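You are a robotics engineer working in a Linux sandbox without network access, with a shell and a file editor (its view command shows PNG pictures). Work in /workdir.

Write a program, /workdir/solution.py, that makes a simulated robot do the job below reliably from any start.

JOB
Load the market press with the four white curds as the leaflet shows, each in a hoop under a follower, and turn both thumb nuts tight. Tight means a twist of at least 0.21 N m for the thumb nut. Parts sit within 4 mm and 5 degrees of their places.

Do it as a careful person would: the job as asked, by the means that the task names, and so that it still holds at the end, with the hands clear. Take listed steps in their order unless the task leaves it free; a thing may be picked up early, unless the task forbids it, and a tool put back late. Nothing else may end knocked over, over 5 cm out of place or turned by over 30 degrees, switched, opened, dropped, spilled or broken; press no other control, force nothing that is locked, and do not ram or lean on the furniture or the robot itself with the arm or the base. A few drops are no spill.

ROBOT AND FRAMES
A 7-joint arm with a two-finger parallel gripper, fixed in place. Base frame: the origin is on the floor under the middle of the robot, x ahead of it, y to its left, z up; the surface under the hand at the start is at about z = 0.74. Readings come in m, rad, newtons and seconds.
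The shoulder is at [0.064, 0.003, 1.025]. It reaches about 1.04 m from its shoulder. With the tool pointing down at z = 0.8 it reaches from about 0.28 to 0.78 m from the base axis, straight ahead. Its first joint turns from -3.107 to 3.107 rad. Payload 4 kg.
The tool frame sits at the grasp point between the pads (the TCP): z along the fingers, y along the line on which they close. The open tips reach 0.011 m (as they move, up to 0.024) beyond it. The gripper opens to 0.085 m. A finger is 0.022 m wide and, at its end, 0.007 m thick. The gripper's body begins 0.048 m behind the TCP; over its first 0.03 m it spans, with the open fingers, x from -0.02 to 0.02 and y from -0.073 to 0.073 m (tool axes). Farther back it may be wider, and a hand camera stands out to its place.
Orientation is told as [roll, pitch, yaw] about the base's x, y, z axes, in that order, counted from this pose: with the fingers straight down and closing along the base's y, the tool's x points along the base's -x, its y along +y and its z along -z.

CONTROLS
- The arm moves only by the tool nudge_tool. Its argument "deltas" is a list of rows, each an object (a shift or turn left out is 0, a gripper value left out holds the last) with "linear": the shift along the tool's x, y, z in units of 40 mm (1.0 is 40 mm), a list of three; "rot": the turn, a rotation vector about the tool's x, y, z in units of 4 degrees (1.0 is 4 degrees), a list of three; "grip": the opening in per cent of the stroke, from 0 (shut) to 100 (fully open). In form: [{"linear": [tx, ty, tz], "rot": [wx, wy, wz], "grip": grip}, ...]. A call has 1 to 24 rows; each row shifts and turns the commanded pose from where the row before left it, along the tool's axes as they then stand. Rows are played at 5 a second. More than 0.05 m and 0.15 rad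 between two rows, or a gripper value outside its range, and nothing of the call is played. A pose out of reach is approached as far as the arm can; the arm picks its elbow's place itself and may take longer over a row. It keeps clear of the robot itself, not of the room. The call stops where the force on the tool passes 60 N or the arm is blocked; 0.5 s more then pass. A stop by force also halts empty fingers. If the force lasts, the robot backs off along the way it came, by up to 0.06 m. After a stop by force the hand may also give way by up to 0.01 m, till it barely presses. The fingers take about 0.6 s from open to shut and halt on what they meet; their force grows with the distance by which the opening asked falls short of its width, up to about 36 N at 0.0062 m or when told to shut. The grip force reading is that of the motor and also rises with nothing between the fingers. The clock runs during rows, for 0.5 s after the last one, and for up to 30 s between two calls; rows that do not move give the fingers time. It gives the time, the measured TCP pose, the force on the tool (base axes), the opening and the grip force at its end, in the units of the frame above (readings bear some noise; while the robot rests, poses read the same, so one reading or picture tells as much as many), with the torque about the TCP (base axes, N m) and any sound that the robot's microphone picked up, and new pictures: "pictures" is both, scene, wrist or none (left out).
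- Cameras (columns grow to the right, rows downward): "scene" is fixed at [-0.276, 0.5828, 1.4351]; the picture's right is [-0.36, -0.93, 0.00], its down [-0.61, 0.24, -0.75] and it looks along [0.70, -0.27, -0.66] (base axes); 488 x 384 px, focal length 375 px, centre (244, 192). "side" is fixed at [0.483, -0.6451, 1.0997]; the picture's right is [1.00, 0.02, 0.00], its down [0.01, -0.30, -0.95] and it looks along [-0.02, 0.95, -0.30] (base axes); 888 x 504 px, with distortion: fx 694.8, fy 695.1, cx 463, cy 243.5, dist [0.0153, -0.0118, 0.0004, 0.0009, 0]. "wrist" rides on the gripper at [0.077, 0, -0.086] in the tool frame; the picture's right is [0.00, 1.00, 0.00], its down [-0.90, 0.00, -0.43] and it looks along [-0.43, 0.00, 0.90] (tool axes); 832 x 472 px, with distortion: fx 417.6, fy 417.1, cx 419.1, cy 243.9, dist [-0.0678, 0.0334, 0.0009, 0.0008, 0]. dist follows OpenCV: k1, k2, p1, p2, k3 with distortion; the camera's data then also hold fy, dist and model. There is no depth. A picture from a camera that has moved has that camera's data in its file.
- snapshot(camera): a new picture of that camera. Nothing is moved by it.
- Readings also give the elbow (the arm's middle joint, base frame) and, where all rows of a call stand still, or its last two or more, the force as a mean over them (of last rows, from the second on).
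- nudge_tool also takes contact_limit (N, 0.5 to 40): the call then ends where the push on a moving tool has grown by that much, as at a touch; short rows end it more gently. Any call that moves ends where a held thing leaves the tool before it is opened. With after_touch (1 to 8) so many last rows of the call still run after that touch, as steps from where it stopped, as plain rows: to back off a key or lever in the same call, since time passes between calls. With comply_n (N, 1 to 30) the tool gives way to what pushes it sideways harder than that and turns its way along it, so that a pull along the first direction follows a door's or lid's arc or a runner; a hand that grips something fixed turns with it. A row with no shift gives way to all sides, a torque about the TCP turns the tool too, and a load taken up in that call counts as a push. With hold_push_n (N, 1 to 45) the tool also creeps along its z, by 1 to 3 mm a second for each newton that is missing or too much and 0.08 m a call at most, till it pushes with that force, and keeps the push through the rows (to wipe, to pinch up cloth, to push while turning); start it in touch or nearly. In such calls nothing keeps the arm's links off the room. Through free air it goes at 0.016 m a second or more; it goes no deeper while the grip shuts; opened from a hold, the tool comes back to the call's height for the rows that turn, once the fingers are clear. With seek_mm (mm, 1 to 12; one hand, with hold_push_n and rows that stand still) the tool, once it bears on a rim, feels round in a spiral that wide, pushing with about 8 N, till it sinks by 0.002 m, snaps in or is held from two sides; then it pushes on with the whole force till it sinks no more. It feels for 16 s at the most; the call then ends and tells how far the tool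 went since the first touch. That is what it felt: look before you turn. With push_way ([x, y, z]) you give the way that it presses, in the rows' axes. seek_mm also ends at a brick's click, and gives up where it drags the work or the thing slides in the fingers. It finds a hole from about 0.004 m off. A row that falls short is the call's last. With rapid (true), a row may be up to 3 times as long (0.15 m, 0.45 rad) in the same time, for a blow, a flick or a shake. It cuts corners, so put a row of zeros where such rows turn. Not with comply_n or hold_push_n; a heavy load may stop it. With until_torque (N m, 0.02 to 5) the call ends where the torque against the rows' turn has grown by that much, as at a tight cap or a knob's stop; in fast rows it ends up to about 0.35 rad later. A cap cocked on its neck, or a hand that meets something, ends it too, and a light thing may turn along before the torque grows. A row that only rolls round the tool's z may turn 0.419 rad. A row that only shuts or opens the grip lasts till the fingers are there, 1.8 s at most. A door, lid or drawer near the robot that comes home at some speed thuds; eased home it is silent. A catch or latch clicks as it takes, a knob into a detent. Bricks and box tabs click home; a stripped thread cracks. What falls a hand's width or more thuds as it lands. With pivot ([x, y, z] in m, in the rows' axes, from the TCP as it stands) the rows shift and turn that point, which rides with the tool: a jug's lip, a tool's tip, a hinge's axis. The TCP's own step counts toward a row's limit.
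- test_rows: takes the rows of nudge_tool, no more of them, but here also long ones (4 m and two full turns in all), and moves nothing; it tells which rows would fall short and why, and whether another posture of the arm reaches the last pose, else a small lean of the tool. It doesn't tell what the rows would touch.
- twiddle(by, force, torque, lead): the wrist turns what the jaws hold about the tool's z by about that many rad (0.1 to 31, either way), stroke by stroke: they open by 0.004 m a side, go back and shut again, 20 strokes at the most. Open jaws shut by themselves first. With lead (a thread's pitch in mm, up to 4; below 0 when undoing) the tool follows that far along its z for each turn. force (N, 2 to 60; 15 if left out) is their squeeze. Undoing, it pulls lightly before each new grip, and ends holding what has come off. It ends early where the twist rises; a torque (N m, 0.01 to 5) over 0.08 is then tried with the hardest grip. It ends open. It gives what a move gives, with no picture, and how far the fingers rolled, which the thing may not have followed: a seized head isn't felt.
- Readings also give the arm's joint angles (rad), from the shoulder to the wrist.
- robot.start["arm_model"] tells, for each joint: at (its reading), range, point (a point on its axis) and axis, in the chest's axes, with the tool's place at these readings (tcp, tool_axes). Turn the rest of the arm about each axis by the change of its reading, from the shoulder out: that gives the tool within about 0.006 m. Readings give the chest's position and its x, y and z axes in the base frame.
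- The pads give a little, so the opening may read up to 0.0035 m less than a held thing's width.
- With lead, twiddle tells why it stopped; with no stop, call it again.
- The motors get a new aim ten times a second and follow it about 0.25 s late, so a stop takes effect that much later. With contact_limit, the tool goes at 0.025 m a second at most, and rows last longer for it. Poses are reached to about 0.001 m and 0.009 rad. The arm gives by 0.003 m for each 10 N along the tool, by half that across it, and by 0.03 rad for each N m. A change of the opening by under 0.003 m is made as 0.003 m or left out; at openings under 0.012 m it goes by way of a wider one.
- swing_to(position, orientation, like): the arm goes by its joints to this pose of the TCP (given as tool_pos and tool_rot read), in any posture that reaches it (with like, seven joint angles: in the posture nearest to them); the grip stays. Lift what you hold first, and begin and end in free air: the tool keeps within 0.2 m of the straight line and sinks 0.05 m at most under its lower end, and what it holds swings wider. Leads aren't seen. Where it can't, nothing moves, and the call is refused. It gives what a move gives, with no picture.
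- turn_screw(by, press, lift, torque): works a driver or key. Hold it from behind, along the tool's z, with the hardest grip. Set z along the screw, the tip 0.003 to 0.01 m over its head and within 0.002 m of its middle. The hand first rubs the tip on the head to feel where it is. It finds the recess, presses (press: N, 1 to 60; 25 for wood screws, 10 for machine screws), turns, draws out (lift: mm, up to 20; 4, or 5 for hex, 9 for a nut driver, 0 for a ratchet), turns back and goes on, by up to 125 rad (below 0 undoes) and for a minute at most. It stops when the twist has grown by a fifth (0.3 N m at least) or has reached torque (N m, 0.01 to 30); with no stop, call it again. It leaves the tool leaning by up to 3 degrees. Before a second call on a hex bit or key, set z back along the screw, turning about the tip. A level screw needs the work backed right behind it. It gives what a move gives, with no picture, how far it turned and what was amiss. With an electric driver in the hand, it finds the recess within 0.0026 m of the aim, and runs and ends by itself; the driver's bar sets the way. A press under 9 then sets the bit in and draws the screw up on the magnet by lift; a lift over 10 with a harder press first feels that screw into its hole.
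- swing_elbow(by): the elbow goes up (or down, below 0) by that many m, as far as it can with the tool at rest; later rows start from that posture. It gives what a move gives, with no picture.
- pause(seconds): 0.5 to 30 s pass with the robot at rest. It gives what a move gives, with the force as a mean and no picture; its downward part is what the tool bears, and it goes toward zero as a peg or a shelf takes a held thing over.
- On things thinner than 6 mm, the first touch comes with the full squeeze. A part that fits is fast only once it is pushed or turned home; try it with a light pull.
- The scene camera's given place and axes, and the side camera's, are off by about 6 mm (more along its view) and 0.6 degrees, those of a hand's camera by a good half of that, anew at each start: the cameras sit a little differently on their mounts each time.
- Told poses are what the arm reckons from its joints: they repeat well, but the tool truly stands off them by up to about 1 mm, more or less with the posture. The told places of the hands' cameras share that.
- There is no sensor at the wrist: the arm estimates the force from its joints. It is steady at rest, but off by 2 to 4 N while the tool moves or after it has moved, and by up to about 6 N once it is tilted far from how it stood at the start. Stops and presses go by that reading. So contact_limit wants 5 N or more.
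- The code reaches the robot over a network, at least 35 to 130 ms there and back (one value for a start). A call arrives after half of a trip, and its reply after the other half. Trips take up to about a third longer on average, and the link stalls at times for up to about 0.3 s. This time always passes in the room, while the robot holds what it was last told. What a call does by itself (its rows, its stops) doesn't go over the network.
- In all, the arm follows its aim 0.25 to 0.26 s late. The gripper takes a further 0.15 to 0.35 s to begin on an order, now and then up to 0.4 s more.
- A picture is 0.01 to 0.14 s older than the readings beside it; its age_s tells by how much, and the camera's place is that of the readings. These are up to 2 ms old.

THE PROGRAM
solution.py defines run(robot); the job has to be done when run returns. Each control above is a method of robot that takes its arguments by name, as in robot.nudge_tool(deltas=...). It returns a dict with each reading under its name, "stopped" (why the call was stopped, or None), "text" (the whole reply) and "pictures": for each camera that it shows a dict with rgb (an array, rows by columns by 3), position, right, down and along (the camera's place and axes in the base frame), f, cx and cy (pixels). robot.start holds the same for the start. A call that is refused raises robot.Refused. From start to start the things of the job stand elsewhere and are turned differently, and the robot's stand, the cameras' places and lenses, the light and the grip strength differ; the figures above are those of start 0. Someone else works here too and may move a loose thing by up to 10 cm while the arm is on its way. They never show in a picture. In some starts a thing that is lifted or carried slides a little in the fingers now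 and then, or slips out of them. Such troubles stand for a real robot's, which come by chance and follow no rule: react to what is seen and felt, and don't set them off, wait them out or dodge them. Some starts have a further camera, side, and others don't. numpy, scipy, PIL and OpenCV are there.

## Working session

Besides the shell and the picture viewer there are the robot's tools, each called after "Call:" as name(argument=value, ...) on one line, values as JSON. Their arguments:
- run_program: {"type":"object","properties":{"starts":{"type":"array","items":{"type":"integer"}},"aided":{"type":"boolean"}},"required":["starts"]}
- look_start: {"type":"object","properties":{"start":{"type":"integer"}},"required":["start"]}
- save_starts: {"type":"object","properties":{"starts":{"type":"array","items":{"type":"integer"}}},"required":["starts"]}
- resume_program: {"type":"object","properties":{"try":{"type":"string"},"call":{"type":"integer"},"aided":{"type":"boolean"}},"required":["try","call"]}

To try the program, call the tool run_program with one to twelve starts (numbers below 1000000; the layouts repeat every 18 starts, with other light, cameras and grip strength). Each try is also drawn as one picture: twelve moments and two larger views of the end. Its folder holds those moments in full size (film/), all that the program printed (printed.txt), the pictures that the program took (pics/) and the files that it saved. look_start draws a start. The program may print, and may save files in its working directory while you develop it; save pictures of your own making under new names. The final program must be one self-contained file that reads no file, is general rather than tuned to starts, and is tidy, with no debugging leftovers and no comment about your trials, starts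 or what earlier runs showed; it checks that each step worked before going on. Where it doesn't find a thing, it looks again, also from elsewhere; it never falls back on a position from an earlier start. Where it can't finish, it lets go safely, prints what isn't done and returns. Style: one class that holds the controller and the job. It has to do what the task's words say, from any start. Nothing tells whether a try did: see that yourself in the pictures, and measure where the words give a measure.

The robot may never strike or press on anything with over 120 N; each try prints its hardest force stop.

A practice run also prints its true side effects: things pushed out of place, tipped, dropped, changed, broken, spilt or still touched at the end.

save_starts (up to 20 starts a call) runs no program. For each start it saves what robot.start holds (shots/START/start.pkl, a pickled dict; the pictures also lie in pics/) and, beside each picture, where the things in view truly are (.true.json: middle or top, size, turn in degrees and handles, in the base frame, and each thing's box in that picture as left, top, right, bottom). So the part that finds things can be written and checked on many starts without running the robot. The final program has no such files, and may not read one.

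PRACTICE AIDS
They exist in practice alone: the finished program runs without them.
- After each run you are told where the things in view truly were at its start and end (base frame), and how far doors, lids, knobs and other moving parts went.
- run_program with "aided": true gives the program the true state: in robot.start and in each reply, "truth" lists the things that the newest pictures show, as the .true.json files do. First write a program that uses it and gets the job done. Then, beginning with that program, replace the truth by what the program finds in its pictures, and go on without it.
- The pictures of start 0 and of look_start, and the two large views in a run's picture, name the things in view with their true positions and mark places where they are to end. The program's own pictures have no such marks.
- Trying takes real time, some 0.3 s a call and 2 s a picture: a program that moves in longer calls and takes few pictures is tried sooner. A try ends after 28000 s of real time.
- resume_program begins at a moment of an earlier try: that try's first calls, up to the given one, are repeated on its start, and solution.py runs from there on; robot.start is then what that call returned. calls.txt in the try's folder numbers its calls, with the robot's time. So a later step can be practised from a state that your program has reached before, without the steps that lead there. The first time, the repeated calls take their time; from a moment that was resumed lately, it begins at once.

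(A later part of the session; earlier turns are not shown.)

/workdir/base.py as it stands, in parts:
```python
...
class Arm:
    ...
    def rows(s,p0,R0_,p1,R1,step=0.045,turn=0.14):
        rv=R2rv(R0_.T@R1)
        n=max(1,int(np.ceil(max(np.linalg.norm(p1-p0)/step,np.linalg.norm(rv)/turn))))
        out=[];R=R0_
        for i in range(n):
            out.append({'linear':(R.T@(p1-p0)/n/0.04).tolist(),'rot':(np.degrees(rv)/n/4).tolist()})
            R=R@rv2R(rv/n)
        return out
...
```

```bash
cd /workdir; cat e_28.py; cat tk.py; grep -h STAIR runs/028_start59/log.txt | cut -c1-900 | head -30
```

```text
import re, json
START=int(re.findall(r'\d+',os.getcwd())[-1])
SPILLS={73:{5:['rim']},74:{15:['drop']},75:{6:['rim']}}.get(START,{})
def tell(job,tag):
    try:
        job.robot.snapshot(camera='scene'); T=job.robot.truth
        if isinstance(T,dict): T=T.get('things',T)
        s=next(t for t in T if t['name']=='press stand'); R=spin(np.radians(s['yaw'])*UP); out=[]
        if R[:,0]@job.stand.pose[1][:,0]<0: R=R@spin(np.pi*UP)
        for t in sorted(T,key=lambda t:(round(t['centre'][2],2),(np.subtract(t['centre'],s['centre'])@R)[0])):
            p=np.subtract(t['centre'],s['centre'])@R
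            if t is not s and np.abs(p[:2]).max()<0.11: out.append('%s %.1f,%.1f,%d/%s'%(t['name'].split()[-1][:4],p[0]*1000,p[1]*1000,round(t['centre'][2]*1000),t.get('tilt')))
        job.say('TRUE',tag,s['centre'],s['yaw'],' | '.join(out))
    except Exception: job.say('TRUE failed',traceback.format_exc().splitlines()[-1],str(job.robot.truth)[:300])
def spill(job,step,how,thing=None):
    global holds
    keep=holds; pitch={'rim':45,'flip':135,'drop':0}[how]
    holds=lambda shape:[h for h in keep(shape) if abs(np.degrees(tilt_of(h[1][1]@TOOL_DOWN))-pitch)<1]
    if how=='flip':
        hs=[(np.array([0,0,-0.009])-rot[:,2]*(fingertip(0.03)-0.008),rot) for rot in (TOOL_DOWN@spin([0,np.radians(a),0]) for a in (120,-120))]
        holds=lambda shape:[(0.0,h,h) for h in hs]
    try:
        if thing:
            job.loose,others=[thing],[t for t in job.loose if t is not thing]
            found=job.find(step); job.loose+=[t for t in others if not any(overlap(o,t) for o in job.loose)]
        else: found=job.find(step)
        job.pick(step,*found)
    finally: holds=keep
    shape,points,hold=step.shape,job.obstacles(),invert(job.held.grip)
    if how=='drop': hold=(hold[0],hold[1]@spin([0,0.03,0]))
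    hold=tipped(shape,hold,np.radians({'rim':90,'flip':165,'drop':50}[how]))
    best=None
    wide=Record(**{**vars(shape),'half':shape.half+0.03})
    for seat in free_spots(job.overview,wide,points,np.array([0.5,0.1,0.75]))+free_spots(job.overview,shape,points,np.array([0.5,0.1,0.75])):
        r=plan_release(job.arm,shape,hold,seat,None,points)
        if r and (best is None or r.cost<best.cost): best,place=r,seat
        if best and best.cost<0.5: break
    job.travel(shifted(best.tool,0.05*UP))
    if how!='drop': job.feel(best.tool)
    job.let_go(); job.taken=False
    thing=Record(shape=shape,pose=place,score=1.0,tried=[]); job.loose.append(thing)
    job.say('SPILLED',shape.name,how,place[0])
    job.get_clear(); job.update(job.look_at(place[0]),place[0],0.15)
    return min((t for t in job.loose if t.shape is shape),key=lambda t:np.linalg.norm(t.pose[0]-place[0]))

def stair(job,nut,tag,n,step,every):
    out=[]; a=head_angle(job.look(),nut.pose) if every else 0
    for i in range(n):
        job.roll(np.radians(step)); row=[job.reply['ft_torque'][2],job.gap,job.reply['grasp_force'],None]
        if every and i%every==every-1:
            b=head_angle(job.look(),nut.pose); mid=step*every/2
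            row[3]=round((np.degrees(a-b)-mid+15)%30-15+mid,1); a=b
        out.append(row)
    job.say('STAIR',tag,int(nut is job.built[-1]),step,json.dumps(out))
def study(job,nut,tag,force,n,step,every):
    job.centre_on(nut)
    if step<0: job.roll(3.6)
    stair(job,nut,'base',8,np.sign(step)*1.5,0)
    job.say('open',np.round(np.degrees(head_angle(job.look(),nut.pose)),1))
    job.pinch_nut(force); stair(job,nut,tag,n,step,every)
    job.grip(NUT_OPEN); job.rise(); tell(job,tag)
def EXPERIMENT(job):
    job.insist(3,job.survey)
    for k,step in enumerate(job.steps):
        job.mark(); thing=None
        for how in SPILLS.get(k,[]):
            try: thing=spill(job,step,how,thing)
            except Exception:
                job.say('SPILL FAILED',traceback.format_exc()); job.insist(3,job.withdraw); job.taken=False; break
        job.insist(10,job.build,step)
    job.mark(); tell(job,'built')
    down,twist=job.run_down,job.twist
    def run_down(nut): down(nut); tell(job,'down')
    def twist_(nut): r=twist(nut); tell(job,'step'); return r
    job.run_down,job.twist=run_down,twist_
    job.tighten(); job.mark(); tell(job,'tight')
    job.note(job.robot.pause(seconds=25)); tell(job,'wait')
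    A,B=job.built[-2:]
    if START%2: A,B=B,A
    study(job,A,'same',FIRM,18,3,3); study(job,B,'same',FIRM,18,3,3)
    if SPILLS: return job.get_clear()
    if START%3:
        study(job,A,'undo',36,24,-7.5,2); study(job,B,'other',FIRM,18,3,3); study(job,A,'redo',FIRM,27,7.5,2)
    else:
        study(job,A,'hard',36,30,3,3); study(job,B,'hard',36,30,3,3); study(job,B,'undo',36,24,-7.5,2)
    job.get_clear()
import glob,re,sys,json,numpy as np
def parse(l):
    out={}
    for name,x,y,z,t in re.findall(r'(\w+) (-?[\d.]+),(-?[\d.]+),(\d+)/(\d+)',l):
        x,y,z=float(x),float(y),int(z); out[name[:2]+('U' if z>840 else 'L')+('' if name[:2] in('pl','ba') else '+' if x>0 else '-')]=(x-(0 if name[:2] in('pl','ba') else np.sign(x)*42),y,z,int(t))
    return out
for f in sorted(glob.glob(f'runs/{sys.argv[1]}_start*/log.txt')):
    if sys.argv[2:] and f.split('start')[1].split('/')[0] not in sys.argv[2:]: continue
    print(f.split('/')[1]); cur=None; base=None
    for l in open(f):
        w=l.split(']',1)[-1].split()
        if not w: continue
        t=l.split()[1][:-1] if l[0]=='[' else ''
        if w[0]=='nut' and w[1].startswith('['): z=float(re.findall(r'[-\d.]+',l.split('nut')[1])[2])-950
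        if w[0]=='open' and len(w)==3: cur='  %s N%s z%.1f a%s'%(t,w[1],z,w[2])
        if w[0]=='pinched': cur+=' p%s F%.0f:'%(w[1],float(w[4]))
        if w[0]=='turned': cur+=' %.0f(%.0f)'%(float(w[1]),100*float(w[2]))
        if w[0]=='released': cur+=' r%s/%s'%(w[1],w[2])
        if w[0]=='TRUE' and w[1]!='failed':
            p=parse(l)
            if w[1]=='built': base=p
            k=max(p,key=lambda k:np.hypot(*p[k][:2])); d={k:np.hypot(p[k][0]-base[k][0],p[k][1]-base[k][1]) for k in p if k in base}
            s='[off %s %.1f, moved %.1f, t%d, z%d]'%(k,np.hypot(*p[k][:2]),max(d.values()),max(v[3]%180 for v in p.values()),sum(p[k][2]-base[k][2] for k in d if k[:2]!='ho'))
            if w[1]=='step': print(cur,s)
            else: print('  ',t,w[1],s) if w[1] in('built','wait') else None
            if w[1]=='wait': break
[1203 1560s] STAIR base 1 1.5 [[-0.07, 0.0444, 0.0, null], [0.19, 0.0444, 0.0, null], [0.18, 0.0444, 0.0, null], [0.0, 0.0444, 0.0, null], [0.12, 0.0444, 0.1, null], [0.11, 0.0444, 0.1, null], [0.07, 0.0444, 0.0, null], [0.02, 0.0444, 0.1, null]]
[1238 1586s] STAIR same 1 3 [[0.18, 0.0297, 24.9, null], [0.27, 0.0299, 26.2, null], [0.21, 0.0299, 26.6, -0.3], [0.08, 0.0299, 26.5, null], [0.1, 0.0297, 25.5, null], [0.11, 0.0297, 24.7, 0.5], [0.11, 0.0293, 24.7, null], [0.07, 0.0288, 19.0, null], [0.02, 0.0284, 17.5, -0.1], [0.03, 0.0279, 16.3, null], [0.29, 0.0279, 18.4, null], [0.38, 0.0284, 19.9, -0.2], [0.39, 0.0288, 20.9, null], [0.11, 0.0293, 19.5, null], [0.34, 0.0297, 20.6, 0.3], [0.24, 0.0297, 20.9, null], [0.22, 0.0299, 21.3, null], [0.15, 0.0299, 21.5, -0.3]]
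[1257 1606s] STAIR base 0 1.5 [[0.07, 0.0444, 0.0, null], [0.0, 0.0444, 0.2, null], [-0.04, 0.0444, 0.0, null], [0.02, 0.0444, 0.1, null], [0.04, 0.0444, 0.2, null], [0.0, 0.0444, 0.0, null], [-0.14, 0.0444, 0.1, null], [0.05, 0.0444, 0.1, null]]
[1292 1633s] STAIR same 0 3 [[0.28, 0.0293, 19.7, null], [0.21, 0.0297, 20.9, null], [0.32, 0.0297, 21.6, 0.4], [0.14, 0.0299, 21.7, null], [0.14, 0.0299, 21.4, null], [0.29, 0.0299, 21.1, 0.1], [0.14, 0.0297, 21.2, null], [0.08, 0.0297, 20.2, null], [-0.05, 0.0293, 19.0, -0.1], [-0.04, 0.0288, 18.6, null], [0.08, 0.0284, 17.0, null], [0.15, 0.0275, 18.0, -0.1], [0.43, 0.0279, 18.7, null], [0.4, 0.0284, 20.3, null], [0.2, 0.0288, 19.0, 0.4], [0.26, 0.0293, 19.7, null], [0.32, 0.0297, 21.2, null], [0.21, 0.0299, 21.5, -0.3]]
[1312 1657s] STAIR base 1 -1.5 [[-0.05, 0.044, 0.0, null], [-0.03, 0.044, 0.1, null], [0.05, 0.044, 0.1, null], [0.07, 0.044, 0.0, null], [0.07, 0.044, 0.1, null], [0.13, 0.044, 0.1, null], [-0.03, 0.044, 0.0, null], [0.02, 0.044, 0.1, null]]
[1365 1694s] STAIR undo 1 -7.5 [[0.03, 0.0293, 31.6, null], [0.17, 0.0279, 28.9, 0.0], [-0.45, 0.0288, 30.6, null], [-0.22, 0.0297, 31.8, -0.6], [-0.24, 0.0299, 31.6, null], [0.01, 0.0297, 31.7, 0.7], [0.0, 0.0288, 31.0, null], [0.13, 0.0279, 28.5, -0.7], [-0.38, 0.0288, 30.8, null], [-0.35, 0.0297, 31.2, 0.3], [-0.3, 0.0299, 31.9, null], [-0.03, 0.0297, 31.3, 0.0], [0.15, 0.0293, 32.4, null], [0.08, 0.0279, 28.5, 0.1], [-0.46, 0.0284, 30.2, null], [-0.31, 0.0297, 31.4, -0.2], [-0.22, 0.0299, 31.6, null], [-0.01, 0.0297, 32.5, 0.1], [0.23, 0.0293, 31.0, null], [0.06, 0.0279, 28.6, -0.2], [-0.33, 0.0284, 31.1, null], [-0.17, 0.0297, 31.6, 0.3], [-0.21, 0.0299, 31.7, null], [-0.02, 0.0297, 31.9, 0.3]]
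[1384 1717s] STAIR base 0 1.5 [[0.12, 0.044, 0.1, null], [0.11, 0.044, 0.1, null], [0.15, 0.044, 0.2, null], [0.04, 0.044, 0.0, null], [0.01, 0.044, 0.1, null], [0.02, 0.044, 0.0, null], [0.14, 0.044, 0.1, null], [0.17, 0.044, 0.0, null]]
[1419 1744s] STAIR other 0 3 [[0.37, 0.0293, 25.9, null], [0.35, 0.0297, 26.6, null], [0.33, 0.0297, 27.0, 0.8], [0.26, 0.0299, 27.6, null], [0.23, 0.0299, 27.1, null], [0.29, 0.0299, 27.2, -0.5], [0.16, 0.0297, 26.3, null], [0.04, 0.0297, 26.1, null], [0.12, 0.0293, 25.0, -0.6], [-0.07, 0.0288, 18.9, null], [-0.01, 0.0284, 17.8, null], [0.21, 0.0275, 16.7, 0.6], [0.34, 0.0279, 18.1, null], [0.38, 0.0284, 18.8, null], [0.25, 0.0293, 19.5, 0.2], [0.36, 0.0293, 21.1, null], [0.3, 0.0297, 21.2, null], [0.3, 0.0299, 31.6, -0.3]]
[1438 1765s] STAIR base 1 1.5 [[0.01, 0.044, 0.0, null], [0.01, 0.044, 0.0, null], [0.07, 0.044, 0.1, null], [0.12, 0.044, 0.0, null], [0.05, 0.044, 0.0, null], [-0.07, 0.044, 0.0, null], [0.14, 0.044, 0.0, null], [0.06, 0.044, 0.0, null]]
[1496 1811s] STAIR redo 1 7.5 [[0.27, 0.0299, 28.9, null], [0.13, 0.0297, 28.9, 0.0], [0.15, 0.0293, 26.5, null], [-0.05, 0.0279, 17.1, 0.1], [0.31, 0.0275, 16.9, null], [0.28, 0.0293, 20.4, 4.2], [0.34, 0.0297, 30.2, null], [0.24, 0.0299, 31.6, 0.5], [0.3, 0.0297, 30.5, null], [-0.17, 0.0288, 28.3, -0.4], [0.43, 0.0279, 16.6, null], [0.39, 0.0293, 20.6, 0.4], [0.31, 0.0297, 30.9, null], [0.17, 0.0299, 31.1, 0.1], [0.16, 0.0297, 30.2, null], [-0.2, 0.0288, 27.0, -0.3], [0.41, 0.0279, 17.3, null], [0.39, 0.0293, 20.4, -0.1], [0.3, 0.0297, 30.3, null], [0.32, 0.0299, 30.6, -0.3], [0.09, 0.0297, 29.9, null], [-0.12, 0.0288, 18.7, 0.3], [0.25, 0.0279, 16.2, null], [0.3, 0.0293, 20.0, 1.3], [0.07, 0.0293, 20.1, null], [0.24, 0.0293, 21.4, 11.5], [0.13, 0.0299, 30.4, null]]
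```

```bash
cd /workdir; cat > ts.py <<'E'
import glob,sys,json,numpy as np
for f in sorted(glob.glob(f'runs/{sys.argv[1]}_start*/log.txt')):
    print(f.split('/')[1]); base=0
    for l in open(f):
        if ' STAIR ' not in l: continue
        w=l.split('STAIR ')[1].split(' ',3); rows=json.loads(w[3]); T=np.array([r[0] for r in rows]); F=np.array([r[2] for r in rows]); g=np.array([r[1] for r in rows])
        if w[0]=='base': base=T.mean(); continue
        s=np.sign(float(w[2])); T=(T-base)*s; top=np.sort(T)[::-1]
        print('  %-5s N%s b%+.2f F%.0f-%.0f g%.1f-%.1f  top3 %.2f mean %.2f | %s'%(w[0],w[1],base,F.min(),F.max(),g.min()*1e3,g.max()*1e3,top[:3].mean(),T.mean(),' '.join('%.0f'%r[3] for r in rows if r[3] is not None)))
E
python3 ts.py 028
```

```text
028_start59
  same  N1 b+0.08 F16-27 g27.9-29.9  top3 0.29 mean 0.11 | -0 0 -0 -0 0 -0
  same  N0 b-0.00 F17-22 g27.5-29.9  top3 0.38 mean 0.20 | 0 0 -0 -0 0 -0
  undo  N1 b+0.03 F28-32 g27.9-29.9  top3 0.46 mean 0.15 | 0 -1 1 -1 0 0 0 -0 0 -0 0 0
  other N0 b+0.10 F17-32 g27.5-29.9  top3 0.28 mean 0.14 | 1 -0 -1 1 0 -0
  redo  N1 b+0.05 F16-32 g27.5-29.9  top3 0.36 mean 0.15 | 0 0 4 0 -0 0 0 -0 -0 -0 0 1 12
028_start62
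  same  N0 b+0.00 F17-28 g27.5-29.9  top3 0.22 mean 0.09 | 1 0 -1 0 0 -1
  same  N1 b-0.02 F16-27 g27.5-29.9  top3 0.30 mean 0.17 | 7 9 9 0 -0 0
  undo  N0 b-0.01 F33-42 g27.5-29.9  top3 0.37 mean 0.13 | -12 -18 -15 -14 -0 -2 -14 -16 -15 -16 -15 -14
  other N1 b-0.10 F11-25 g27.5-29.9  top3 0.44 mean 0.25 | -0 -0 0 1 -0 -0
  redo  N0 b-0.04 F15-23 g27.5-29.9  top3 0.32 mean 0.16 | 5 8 7 0 -0 11 2 9 -0 3 0 0 -1
028_start72
028_start73
  same  N1 b+0.10 F18-26 g27.7-30.0  top3 0.35 mean 0.06 | 0 -0 0 1 -1 -0
  same  N0 b+0.10 F19-27 g27.7-30.0  top3 0.33 mean 0.09 | 1 -1 0 1 -1 -0
028_start74
  same  N0 b-0.09 F21-28 g27.6-30.0  top3 0.36 mean 0.12 | -0 -1 0 0 -0 -1
  same  N1 b-0.11 F19-27 g27.6-30.0  top3 0.39 mean 0.21 | 1 -0 0 -0 3 2
028_start75
  same  N1 b-0.19 F18-27 g27.6-30.0  top3 0.47 mean 0.24 | 5 0 -0 -0 0 -0
  same  N0 b-0.09 F14-24 g27.6-30.0  top3 0.31 mean 0.16 | 3 -0 -0 -0 0 0
028_start78
  same  N0 b+0.05 F18-24 g27.5-29.9  top3 0.35 mean 0.12 | 1 1 0 -1 -1 0
  same  N1 b+0.02 F19-25 g27.9-29.9  top3 0.32 mean 0.18 | 1 4 7 3 4 0
  hard  N0 b+0.05 F29-37 g27.5-29.9  top3 0.54 mean 0.21 | 9 1 0 -1 -1 0 0 -0 0 -1
  hard  N1 b+0.03 F30-38 g27.5-29.9  top3 0.56 mean 0.21 | -0 1 9 8 10 2 2 0 2 -4
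  undo  N1 b+0.07 F28-36 g27.5-29.9  top3 0.39 mean 0.13 | -14 -13 -14 -4 -4 6 -12 -9 -3 -5 -2 -14
028_start79
  same  N1 b+0.19 F18-26 g27.5-29.9  top3 0.37 mean 0.15 | 0 -0 0 -0 0 -0
  same  N0 b+0.10 F17-25 g27.9-29.9  top3 0.36 mean 0.14 | 4 0 0 -0 0 0
  undo  N1 b+0.16 F36-42 g27.5-29.9  top3 0.69 mean 0.24 | -1 -15 -15 -14 -16 -13 -6 -1 -15 -15 -15 -15
  other N0 b+0.08 F18-27 g27.9-29.9  top3 0.40 mean 0.24 | 0 0 0 -0 0 -0
  redo  N1 b+0.07 F17-25 g27.5-29.9  top3 0.29 mean 0.10 | 9 -0 10 15 16 14 2 -1 0 -0 1 -1 0
028_start82
  same  N0 b-0.02 F36-41 g27.5-28.8  top3 0.18 mean 0.06 | -3 9 9 9 10 9
  same  N1 b+0.03 F36-43 g27.5-30.0  top3 0.58 mean 0.30 | 0 1 -5 4 0 -0
  undo  N0 b+0.00 F42-43 g27.5-30.0  top3 0.76 mean 0.27 | -1 -1 0 -1 0 -1 -8 -3 1 -8 -14 -16
  other N1 b+0.01 F36-43 g27.5-30.0  top3 0.50 mean 0.25 | 0 0 -4 2 1 1
  redo  N0 b+0.04 F35-43 g27.5-30.0  top3 0.56 mean 0.15 | 14 9 12 22 15 3 1 -1 0 -0 -1 -0 1
028_start83
  same  N1 b-0.03 F18-28 g27.6-30.1  top3 0.29 mean 0.07 | 0 0 4 9 9 8
  same  N0 b-0.01 F18-23 g28.0-30.1  top3 0.37 mean 0.18 | -0 0 -0 -0 0 -0
  undo  N1 b-0.04 F33-36 g28.0-30.1  top3 0.57 mean 0.13 | -1 0 -1 -0 -0 0 -0 -0 -0 -1 0 -2
  other N0 b-0.04 F19-24 g27.6-30.1  top3 0.48 mean 0.23 | -0 -0 0 0 0 -0
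  redo  N1 b+0.08 F18-25 g27.6-30.1  top3 0.24 mean -0.00 | 8 12 14 16 14 15 12 9 9 6 2 14 4
028_start85
  same  N1 b-0.13 F14-24 g27.6-30.1  top3 0.37 mean 0.15 | 4 3 -0 0 0 -0
  same  N0 b-0.11 F15-21 g27.9-30.1  top3 0.42 mean 0.17 | 0 2 9 7 0 -0
  undo  N1 b-0.11 F28-29 g27.9-30.1  top3 0.51 mean 0.24 | -0 0 -0 -0 -0 -0 1 -1 0 -0 -0 -0
  other N0 b-0.16 F15-25 g27.6-30.1  top3 0.43 mean 0.21 | 0 -0 0 -0 1 4
  redo  N1 b-0.14 F15-28 g27.6-30.1  top3 0.32 mean 0.09 | 0 -0 4 -0 -1 1 -1 0 1 -1 -0 1 -1
028_start88
  same  N0 b+0.15 F15-23 g28.1-30.0  top3 0.17 mean 0.01 | -1 1 4 2 -1 -2
  same  N1 b+0.02 F17-25 g27.6-30.0  top3 0.29 mean 0.14 | -0 -1 2 6 -2 2
  undo  N0 b+0.07 F29-37 g27.6-30.0  top3 0.36 mean 0.12 | -14 -14 -5 -3 -7 -13 -15 -16 -15 -14 -16 -15
  other N1 b-0.01 F15-23 g27.6-30.0  top3 0.43 mean 0.21 | 6 -1 -0 0 0 0
  redo  N0 b+0.05 F16-24 g27.6-30.0  top3 0.32 mean 0.08 | 13 14 17 12 20 11 16 14 14 16 5 -0 -0
```

```bash
cd /workdir; ls runs/028_start59/ | head; tail -30 runs/028_start59/printed.txt | cut -c1-300
```

```text
calls.txt
film
film.png
log.txt
pic_000.pkl
pic_001.pkl
pic_002.pkl
pic_003.pkl
pic_004.pkl
pic_005.pkl
Trying again: the follower is not where it was.
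```

```bash
cd /workdir; cat > ts2.py <<'E'
import glob,sys,json,numpy as np
mv={}
for f in sorted(glob.glob(f'runs/028_start*/log.txt')):
    base=0; st=f.split('/')[1][-2:]
    for l in open(f):
        if ' STAIR ' not in l: continue
        w=l.split('STAIR ')[1].split(' ',3); rows=json.loads(w[3]); T=np.array([r[0] for r in rows])
        if w[0]=='base': base=T.mean(); continue
        step=float(w[2]); s=np.sign(step); T=(T-base)*s
        idx=[i for i,r in enumerate(rows) if r[3] is not None]; e=idx[0]+1
        if max(abs(rows[i][3]) for i in idx)<3: continue
        print(st,w[0],w[1],' '.join('%.0f(%s;%.0f)'%(rows[i][3],'%.0f'%(100*T[i-e+1:i+1].mean()),10*(rows[i][1]*1e3-27)) for i in idx))
        for i in idx:
            if abs(rows[i][3])>0.8*abs(step)*e: mv.setdefault(w[0],[]).append(T[i-e+1:i+1].mean())
for k,v in mv.items(): print(k,len(v),np.mean(v).round(3),np.std(v).round(3))
E
python3 ts2.py; grep -n -i "sound" dev.py | head; grep -h -i "sound" runs/028_start*/log.txt | cut -c1-200 | head
```

```text
59 redo 1 0(15;27) 0(0;9) 4(25;23) 0(24;29) -0(2;18) 0(36;23) 0(19;29) -0(-7;18) -0(35;23) -0(26;29) 0(-6;18) 1(23;23) 12(11;23)
62 same 1 7(18;5) 9(13;5) 9(15;11) 0(23;22) -0(24;29) 0(12;29)
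62 undo 0 -12(8;29) -18(8;29) -15(12;29) -14(18;29) -0(6;17) -2(42;17) -14(22;22) -16(9;17) -15(12;17) -16(6;17) -15(13;17) -14(5;17)
62 redo 0 5(13;5) 8(21;17) 7(21;26) 0(4;26) -0(12;5) 11(20;17) 2(27;26) 9(12;29) -0(1;17) 3(25;17) 0(24;29) 0(10;22) -1(9;14)
74 same 1 1(29;30) -0(18;25) 0(5;18) -0(15;11) 3(30;18) 2(28;25)
75 same 1 5(20;25) 0(23;30) -0(9;23) -0(3;11) 0(43;18) -0(47;25)
75 same 0 3(24;11) -0(29;23) -0(26;30) -0(11;25) 0(-5;18) 0(13;11)
78 same 1 1(32;18) 4(22;27) 7(15;27) 3(16;29) 4(14;29) 0(8;23)
78 hard 0 9(7;5) 1(47;18) 0(43;27) -1(24;29) -1(3;23) 0(-5;5) 0(41;18) -0(31;27) 0(17;29) -1(1;23)
78 hard 1 -0(4;18) 1(27;9) 9(19;9) 8(3;9) 10(31;9) 2(39;18) 2(47;27) 0(37;29) 2(12;27) -4(-10;14)
78 undo 1 -14(4;5) -13(13;9) -14(17;14) -4(30;27) -4(9;29) 6(-11;18) -12(30;14) -9(33;23) -3(16;29) -5(10;27) -2(-0;5) -14(6;5)
79 same 0 4(21;23) 0(18;29) 0(14;27) -0(-1;18) 0(2;9) 0(32;23)
79 undo 1 -1(8;9) -15(7;9) -15(16;5) -14(11;5) -16(10;5) -13(32;5) -6(74;23) -1(41;29) -15(29;29) -15(23;29) -15(22;29) -15(23;29)
79 redo 1 9(8;29) -0(7;18) 10(10;5) 15(11;5) 16(14;5) 14(13;5) 2(18;27) -1(12;27) 0(-4;9) -0(31;27) 1(8;27) -1(-14;9) 0(7;27)
82 same 0 -3(3;10) 9(5;10) 9(3;5) 9(15;10) 10(7;5) 9(5;5)
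82 same 1 0(36;30) 1(14;25) -5(9;5) 4(34;15) 0(48;25) -0(37;30)
82 undo 0 -1(51;30) -1(3;23) 0(29;15) -1(38;30) 0(15;23) -1(32;15) -8(53;23) -3(26;30) 1(-11;18) -8(32;10) -14(37;10) -16(17;10)
82 other 1 0(41;30) 0(15;25) -4(-4;5) 2(32;15) 1(40;25) 1(24;30)
82 redo 0 14(-7;10) 9(14;15) 12(33;18) 22(21;10) 15(2;10) 3(50;23) 1(13;30) -1(-21;10) 0(51;23) -0(2;30) -1(-19;10) -0(56;23) 1(20;30)
83 same 1 0(-2;27) 0(-2;13) 4(13;6) 9(9;6) 9(6;6) 8(20;6)
83 redo 1 8(12;13) 12(-6;17) 14(6;20) 16(-2;20) 14(8;20) 15(-12;20) 12(6;20) 9(3;27) 9(-2;31) 6(-0;27) 2(-18;13) 14(-15;6) 4(19;20)
85 same 1 4(9;31) 3(8;31) -0(11;21) 0(6;6) 0(36;21) -0(23;31)
85 same 0 0(4;15) 2(15;9) 9(15;9) 7(26;9) 0(31;21) -0(14;31)
85 other 0 0(29;31) -0(19;25) 0(-4;18) -0(17;9) 1(34;21) 4(29;25)
85 redo 1 0(25;31) -0(-18;15) 4(22;18) -0(8;31) -1(-3;18) 1(23;18) -1(6;31) 0(-3;18) 1(15;18) -1(9;31) -0(4;18) 1(9;18) -1(18;31)
88 same 0 -1(-9;14) 1(-11;14) 4(11;21) 2(5;26) -1(8;30) -2(-1;21)
88 same 1 -0(17;30) -1(5;21) 2(-7;6) 6(24;11) -2(22;21) 2(22;30)
88 undo 0 -14(30;26) -14(13;26) -5(21;30) -3(12;21) -7(-15;6) -13(21;6) -15(12;6) -16(20;6) -15(15;6) -14(9;6) -16(-2;6) -15(9;6)
88 other 1 6(16;30) -1(21;26) -0(14;18) 0(15;11) 0(41;21) 0(19;30)
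88 redo 0 13(14;6) 14(-9;11) 17(8;11) 12(-0;11) 20(10;11) 11(-1;6) 16(3;6) 14(10;6) 14(14;6) 16(-1;6) 5(36;21) -0(18;30) -0(-1;14)
same 13 0.121 0.066
undo 35 0.153 0.089
hard 4 0.148 0.111
redo 21 0.042 0.096
```

```bash
cd /workdir; cat dev.py; python3 tk.py 028 59 82 83 88 | cut -c1-200
```

```text
# ================================================================ dev layer
import pickle, time, traceback, base64, os
np.set_printoptions(suppress=True, linewidth=200, precision=3)
SHAPES = {s.name: s for s in (PLANK, BAR, HOOP, CURD, FOLLOWER, NUT, STAND, LEAFLET)}
class Spy:
    def __init__(self, robot): self._r = robot; self.calls = 0; self.start = robot.start; self.Refused = robot.Refused; self.truth = robot.start.get('truth')
    def __getattr__(self, name):
        f = getattr(self._r, name)
        def call(**k):
            r = f(**k); self.calls += 1
            if r.get('truth'): self.truth = r['truth']
            return r
        return call
def pack(t): return None if t is None else {**vars(t), 'shape': t.shape.name}
def unpack(d): return None if d is None else Record(**{**d, 'shape': SHAPES[d['shape']]})
class Dev(MarketPress):
    def __init__(self, robot):
        self.log = open('log.txt', 'w'); self.n = 0; self.t0 = time.time(); self.tag = ''
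        super().__init__(Spy(robot))
    def say(self, *a): print('[%d %.0fs]' % (self.robot.calls, self.reply['time_s']), *a, file=self.log, flush=True)
    def change(self, a, b): return '%s %s' % (np.round((a[0] - b[0]) * 1000, 1), np.round(np.degrees(spin_of(a[1] @ b[1].T)), 1))
    def show(self, things):
        self.say('seen', '; '.join('%s %s t%.0f %.2f' % (t.shape.name, np.round(t.pose[0] * 1000).astype(int), np.degrees(tilt_of(t.pose[1])), t.score) for t in things))
    def state(self):
        return dict(camera=vars(self.camera), built=[pack(t) for t in self.built], loose=[pack(t) for t in self.loose], stand=pack(self.stand), leaflet=pack(self.leaflet), held=pack(self.held), aim=self.aim, calls=self.robot.calls)
    def restore(self, d):
        self.camera = Record(**d['camera']); self.built = [unpack(t) for t in d['built']]; self.loose = [unpack(t) for t in d['loose']]
        self.stand, self.leaflet, self.held, self.aim = unpack(d['stand']), unpack(d['leaflet']), unpack(d['held']), d['aim']
        self.robot.calls = d['calls']
        self.overview = [make_view({**p, 'rgb': cv2.imdecode(p['png'], 1)}, p['gap'], self.camera) for p in d.get('overview', [])]
    def mark(self):
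        self.say('==== step', len(self.built), 'real %.0f' % (time.time() - self.t0))
        pickle.dump(self.state(), open('state_%d.pkl' % self.robot.calls, 'wb'))
    def snap(self):
        pic = super().snap(); d = dict(pic)
        d['png'] = cv2.imencode('.png', np.asarray(d.pop('rgb'), np.uint8))[1]
        d.update(gap=self.gap, state=self.state(), truth=self.robot.truth, who=[f.name for f in traceback.extract_stack()[-6:-1]])
        pickle.dump(d, open('pic_%03d.pkl' % self.n, 'wb')); self.say('pic', self.n); self.n += 1
        return pic
def run(robot):
    job = Dev(robot)
    try:
        if STATE: job.restore(pickle.loads(base64.b64decode(STATE)))
        EXPERIMENT(job)
    except Exception:
        job.say(traceback.format_exc()); print(traceback.format_exc().splitlines()[-1])
    job.say('end real %.0f' % (time.time() - job.t0))
def EXPERIMENT(job):
    job.run()
028_start59
   1045s built [off foL+ 2.2, moved 0.0, t0, z0]
  1334s N0 z5.7 a-1.2 p-2.9 F18: 14(-4) 16(4) 15(0) 15(9) 16(3) 15(-3) r-3.0/-2.8 [off foL+ 2.2, moved 1.0, t0, z0]
  1366s N1 z5.3 a-14.7 p-14.7 F19: 6(2) 15(4) 15(2) 2(24) -0(-1) 0(-17) r8.2/7.9 [off foL+ 2.2, moved 1.0, t0, z0]
  1400s N0 z5.1 a-3.1 p-2.6 F19: 14(2) 15(9) 16(-7) 14(9) 1(13) 0(-30) -1(17) r-2.6/-3.2 [off foL+ 2.2, moved 1.0, t0, z0]
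  1436s N1 z5.3 a8.6 p10.8 F19: 17(7) 15(-3) 15(-2) 14(3) 15(-2) 14(34) r9.8/10.5 [off foL+ 2.2, moved 1.0, t0, z0]
  1468s N0 z5.0 a-3.5 p-3.2 F19: 1(8) 15(-3) 15(2) 3(34) 0(-6) 0(-10) r-7.5/-7.9 [off foL- 2.3, moved 1.4, t0, z0]
  1502s N1 z5.1 a10.2 p10.2 F19: -0(16) 1(0) -1(23) r10.8/10.6 [off foL+ 2.2, moved 1.0, t0, z0]
   1543s wait [off foL+ 2.2, moved 1.0, t0, z0]
028_start82
   1155s built [off cuL+ 3.3, moved 0.0, t0, z0]
  1472s N0 z5.4 a-2.6 p-9.7 F38: 16(9) 15(-6) 15(5) 16(-4) 15(-5) 15(9) r-10.3/-10.3 [off cuL+ 2.4, moved 2.0, t0, z-2]
  1510s N1 z5.3 a-11.2 p-11.6 F42: 14(1) 16(1) 14(-3) 15(3) 15(6) 14(1) r-10.3/-9.2 [off cuL+ 2.4, moved 2.3, t0, z-3]
  1551s N0 z5.1 a-10.7 p-9.1 F33: 16(4) 14(12) 15(9) 16(-12) 14(13) 15(-8) r-8.7/-8.1 [off cuL+ 2.4, moved 2.3, t0, z-3]
  1589s N1 z4.9 a-9.5 p-9.3 F42: 2(4) 16(3) 14(29) 15(17) 14(-3) 15(21) 8(16) 10(32) 8(10) 2(-18) -0(15) 19(13) r-11.9/-11.8 [off cuU+ 3.7, moved 4.2, t1, z-8]
  1647s N0 z4.7 a-9.1 p-8.3 F34: 1(23) -1(-14) 1(29) r-9.7/-9.9 [off cuU+ 3.7, moved 4.2, t1, z-7]
  1681s N1 z4.7 a-10.5 p-11.3 F34: 13(10) 16(2) 15(19) 0(37) -0(-3) 1(38) r3.5/4.2 [off cuL+ 3.3, moved 3.3, t1, z-8]
  1720s N0 z4.6 a-9.9 p-8.3 F34: 16(-9) 14(-7) 16(-1) 15(5) 9(40) 0(0) -0(-25) 0(25) r11.4/11.2 [off cuL+ 3.3, moved 3.3, t0, z-8]
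  1763s N1 z4.9 a4.1 p4.3 F33: -1(22) 2(-6) -1(47) r4.3/4.4 [off cuL+ 3.3, moved 3.3, t0, z-8]
   1805s wait [off cuL+ 3.3, moved 3.3, t0, z-8]
028_start83
   1616s built [off foL+ 2.8, moved 0.0, t0, z0]
  1917s N0 z6.1 a-5.9 p-5.5 F27: 15(13) 15(-22) 15(5) 15(8) 16(7) 14(14) r-5.4/-5.0 [off cuL+ 2.5, moved 2.2, t0, z-9]
  1950s N1 z5.8 a11.1 p11.4 F28: 15(27) 15(6) 15(-6) 14(-10) 15(3) 15(1) r11.5/11.1 [off cuL+ 2.5, moved 2.2, t0, z-9]
  1984s N0 z5.8 a-5.5 p-5.1 F28: 15(1) 15(-5) 15(-4) 15(8) 15(1) 15(0) r-5.1/-4.4 [off cuL+ 2.5, moved 2.2, t0, z-9]
  2018s N1 z5.4 a11.2 p11.1 F28: 15(-13) 15(-1) 15(-1) 16(-1) 14(4) 15(4) r11.6/11.2 [off cuL+ 2.5, moved 2.2, t0, z-9]
  2051s N0 z5.2 a-5.0 p-4.7 F28: 15(14) 14(-14) 15(10) 15(-3) 14(-20) 15(9) r-3.6/-3.6 [off cuL+ 2.5, moved 2.2, t0, z-7]
  2084s N1 z5.2 a11.3 p11.5 F28: 13(0) 0(-22) -0(18) -0(-2) r-1.6/-1.5 [off cuL+ 2.5, moved 2.2, t0, z0]
  2114s N0 z5.7 a-3.8 p-3.6 F27: -0(-7) 0(16) -0(-7) r-3.7/-3.5 [off cuL+ 2.5, moved 2.2, t0, z0]
   2155s wait [off cuL+ 2.5, moved 2.2, t0, z0]
028_start88
   1188s built [off cuL- 2.6, moved 0.0, t0, z0]
  1495s N0 z5.6 a-8.4 p-8.3 F18: 14(0) 15(-9) 15(7) 15(12) 14(-6) 12(15) r-4.3/-6.9 [off cuL- 2.6, moved 1.4, t0, z0]
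  1528s N1 z6.0 a-1.1 p-0.9 F22: 7(-5) 14(-12) 15(8) 15(1) 16(12) 16(-4) 15(9) r-7.8/-7.3 [off cuL- 2.6, moved 1.5, t0, z-3]
  1564s N0 z5.3 a-7.9 p-8.0 F18: 15(6) 15(25) 15(27) 14(20) 15(-3) 13(4) r-4.3/-6.5 [off cuL- 2.6, moved 1.5, t0, z-3]
  1598s N1 z5.3 a-7.2 p-7.6 F22: -0(-2) 14(14) 15(5) 15(14) 16(6) 15(34) 14(24) r-6.5/-5.7 [off cuL- 2.6, moved 1.4, t0, z-3]
  1636s N0 z5.6 a-6.8 p-6.9 F14: 15(15) 15(29) 12(17) 16(3) 14(24) 20(18) r-8.0/7.9 [off cuL- 2.6, moved 4.2, t179, z-4]
  1671s N1 z4.9 a-6.1 p-6.4 F21: 10(14) 4(10) 15(10) 15(-7) 16(14) 15(3) 1(4) -1(-5) 0(14) r7.7/6.3 [off hoL- 3.7, moved 5.1, t3, z-5]
  1714s N0 z5.6 a8.4 p8.5 F22: -0(-13) -0(-6) 1(9) r7.5/10.3 [off cuL- 5.3, moved 4.5, t3, z-4]
   1754s wait [off cuL- 4.4, moved 4.5, t3, z-5]
```

```bash
cd /workdir; cut -c1-230 runs/028_start72/log.txt | grep -v " pic " | head -80; cat lv.py | head -20
```

```text
[26 39s] stand [-2.7  1.   0.2] [ 0. -0.  2.] 0.85
[26 39s] seen thumb nut [106 544 760] t0 1.02; thumb nut [109 483 760] t0 0.99; plank [684  38 757] t0 0.97; hoop [214 501 777] t0 0.95; bar [113 395 760] t0 0.94; plank [745 -23 757] t0 0.91; hoop [245 637 777] t0 0.90; hoop [347
[26 39s] ==== step 0 real 87
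[33 70s] seen plank [684  37 757] t0 1.02; plank [745 -24 757] t0 0.90
[33 70s] grasp plank 0.63 0.0085 0.07100000000000001 [-0.06   0.67   0.772  0.847  0.    -0.   ] [0.023 0.    0.016] [0. 0. 0.]
[35 76s] grip 0.071 0.0713 0.1
[37 77s] close [ 0.1 -0.4  0.2] [ 0. -0.  0.] 0.93 0.99
[39 81s] halt stopped in row 13: the force on the tool changed by as much as was asked; the commanded pose now lies on the row's line, as far along as the tool got [-0.8  0.2  7.1] [0.  0.2 0.2] [0.3, 2.6, 2.2] 0.0716
[39 81s] MISHAP the hand met something on its way to the plank
[47 92s] seen plank [684  37 757] t0 0.94; plank [707 -30 756] t0 0.81; curd [541  -7 767] t25 0.79; curd [522  56 771] t7 0.68; curd [628  97 769] t0 0.67
[47 92s] grasp plank 1.87 0.0011 0.08 [ 0.035  0.608  0.778  0.752 -0.    -0.   ] [0.023 0.    0.021] [0. 0. 0.]
[49 99s] grip 0.08 0.0803 0.1
[51 100s] close [-0.  -0.3  0.2] [0. 0. 0.] 0.96 1.0
[55 106s] between [-0.1 -0.3 -0.4] [-0.1  0.4 -0.1] 1.0
[56 107s] grip 0.044 0.0447 2.0
[57 109s] grip 0.08 0.0803 0.1
[57 109s] MISHAP the fingers did not shut on the plank
[65 121s] seen plank [704 -26 757] t0 0.89; plank [685  36 757] t0 0.89; curd [543  -9 768] t17 0.83; curd [625  98 768] t12 0.68
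[65 121s] grasp plank 3.44 0.0055 0.08 [-0.068  0.629  0.778  0.822  0.071  0.077] [0.023 0.    0.021] [0. 0. 0.]
[67 129s] grip 0.08 0.0803 0.1
[69 130s] close [-0.  -0.3  0.1] [-0. -0. -0.] 0.92 0.97
[73 135s] between [ 0.  -0.4 -0.1] [-0.2 -0.   0. ] 1.0
[74 137s] grip 0.044 0.0447 2.3
[75 139s] grip 0.08 0.0803 0.1
[75 139s] MISHAP the fingers did not shut on the plank
[83 150s] seen plank [689  34 757] t0 0.93; plank [705 -28 757] t0 0.90; curd [544  -8 767] t7 0.65; curd [628  97 769] t0 0.63
[83 150s] grasp plank 3.58 0.0053 0.08 [-0.02   0.663  0.778 -2.367  0.075  0.073] [0.023 0.    0.021] [0. 0. 0.]
[86 160s] grip 0.08 0.0803 0.1
[88 161s] close [0.6 0.  0.3] [-0.  -0.  -0.1] 0.89 0.96
[92 167s] between [ 0.3  0.3 -0.4] [ 0.  -0.6  0.1] 1.0
[93 169s] grip 0.044 0.0508 22.3
[94 171s] grip 0.08 0.08 0.0
[94 171s] MISHAP the fingers did not shut on the plank
[102 186s] seen plank [687  37 757] t0 0.87; plank [704 -26 757] t0 0.85; curd [541  -6 768] t24 0.83; curd [626  98 768] t10 0.67
[102 186s] grasp plank 2.18 0.0011 0.08 [ 0.081  0.646  0.778 -2.469  0.    -0.   ] [0.023 0.    0.021] [0. 0. 0.]
[105 196s] grip 0.08 0.08 0.1
[107 197s] close [ 0.6 -0.1  0.3] [ 0.  0. -0.] 0.94 0.97
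[111 202s] between [ 0.3  0.2 -0.7] [ 0.2 -0.3 -0. ] 0.98
[112 204s] grip 0.044 0.0447 4.2
[113 206s] grip 0.08 0.08 0.0
[113 206s] MISHAP the fingers did not shut on the plank
[121 220s] seen plank [688  38 757] t0 0.98; plank [707 -29 757] t0 0.82; curd [625  97 769] t15 0.76; curd [543  -6 767] t17 0.76
[121 220s] grasp plank 2.27 0.001 0.08 [ 0.038  0.611  0.778  0.69   0.    -0.   ] [0.023 0.    0.021] [0. 0. 0.]
[123 227s] grip 0.08 0.08 0.0
[125 228s] close [-0.  -0.4  0.2] [ 0. -0.  0.] 1.0 0.97
[129 233s] between [-0.2 -0.5 -0.9] [-0.   0.4 -0.1] 1.0
[130 235s] grip 0.044 0.0441 1.2
[131 237s] grip 0.08 0.08 0.1
[131 237s] MISHAP the fingers did not shut on the plank
[139 249s] seen plank [690  36 757] t0 0.96; plank [709 -28 757] t0 0.89; curd [546  -7 769] t0 0.68; curd [626  99 768] t12 0.64
[139 249s] grasp plank 2.28 0.0011 0.08 [-0.067  0.632  0.778  0.779  0.    -0.   ] [0.023 0.    0.021] [0. 0. 0.]
[141 255s] grip 0.08 0.08 0.0
[143 256s] close [ 0.  -0.3  0.2] [0. 0. 0.] 0.92 0.91
[145 261s] halt stopped in row 12: the force on the tool changed by as much as was asked; the commanded pose now lies on the row's line, as far along as the tool got [0.2 0.9 4.2] [0.2 0.1 0.3] [0.6, -0.4, 1.0] 0.08
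[145 261s] MISHAP the hand met something on its way to the plank
[153 273s] seen plank [690  36 757] t0 0.98; plank [709 -28 757] t0 0.91; curd [547  -7 770] t7 0.77; curd [625  98 768] t13 0.73
[153 273s] grasp plank 2.49 0.0011 0.08 [-0.019  0.666  0.778 -2.411  0.     0.   ] [0.023 0.    0.021] [0. 0. 0.]
[156 283s] grip 0.08 0.08 0.0
[158 284s] close [0.3 0.  0.2] [ 0. -0. -0.] 0.94 0.97
[162 289s] between [ 0.5 -0.  -0.4] [ 0.2 -0.3 -0. ] 1.0
[163 291s] grip 0.044 0.0447 3.8
[164 293s] grip 0.08 0.08 0.1
[164 293s] MISHAP the fingers did not shut on the plank
[172 308s] seen plank [694  32 757] t0 0.91; curd [542  -6 767] t22 0.90; plank [711 -29 757] t0 0.83; curd [625  97 769] t14 0.71
[172 308s] grasp plank 2.58 0.0013 0.08 [ 0.072  0.652  0.778 -2.474 -0.     0.   ] [0.023 0.    0.021] [0. 0. 0.]
[175 318s] grip 0.08 0.08 0.1
[177 319s] close [0.4 0.4 0.2] [ 0.  -0.  -0.1] 0.91 0.92
[181 324s] between [ 0.5 -0.  -0.6] [ 0.3 -0.2 -0. ] 0.95
[182 327s] grip 0.044 0.0447 2.8
[183 329s] grip 0.08 0.0803 0.1
[183 329s] MISHAP the fingers did not shut on the plank
[191 343s] seen plank [696  34 757] t0 0.97; plank [716 -32 757] t0 0.82; curd [543  -6 767] t20 0.77; curd [625  98 768] t13 0.73
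[191 343s] grasp plank 2.67 0.0011 0.08 [ 0.029  0.619  0.778  0.718 -0.    -0.   ] [0.023 0.    0.021] [0. 0. 0.]
[193 350s] grip 0.08 0.0803 0.0
[195 351s] close [-0.  -0.5  0.4] [0. 0. 0.] 0.98 0.96
[199 356s] between [-0.3 -0.5 -0.7] [-0.1  0.3 -0.1] 1.0
[200 358s] grip 0.044 0.0447 2.0
[201 360s] grip 0.08 0.0803 0.1
[201 360s] MISHAP the fingers did not shut on the plank
[201 360s] Traceback (most recent call last):
"""lv.py RUN firstpic lastpic [exclude-regex] [width]: compact log view"""
import sys,re
a,b=int(sys.argv[2]),int(sys.argv[3]); ex=sys.argv[4] if sys.argv[4:] and sys.argv[4] else '^$'; W=int(sys.argv[5]) if sys.argv[5:] else 150; n=-1; out=''
for l in open(f'runs/{sys.argv[1]}/log.txt'):
    t=re.sub(r'^\[\d+ \d+s\] ','',l.rstrip())
    if t.startswith('pic '):
        n=int(t[4:])
        if a<=n<=b: out+=' p%d'%n
    elif a<=n<=b and not re.search(ex,t) and not t.startswith('  '):
        t=re.sub(r'; the commanded pose[^\[]*',' ',t); t=re.sub(r'\s+',' ',t).replace('[ ','[').replace(' ]',']').replace('the force on the tool changed by as much as was asked','touch'); out+='\n'+t[:W]
print(out)
```

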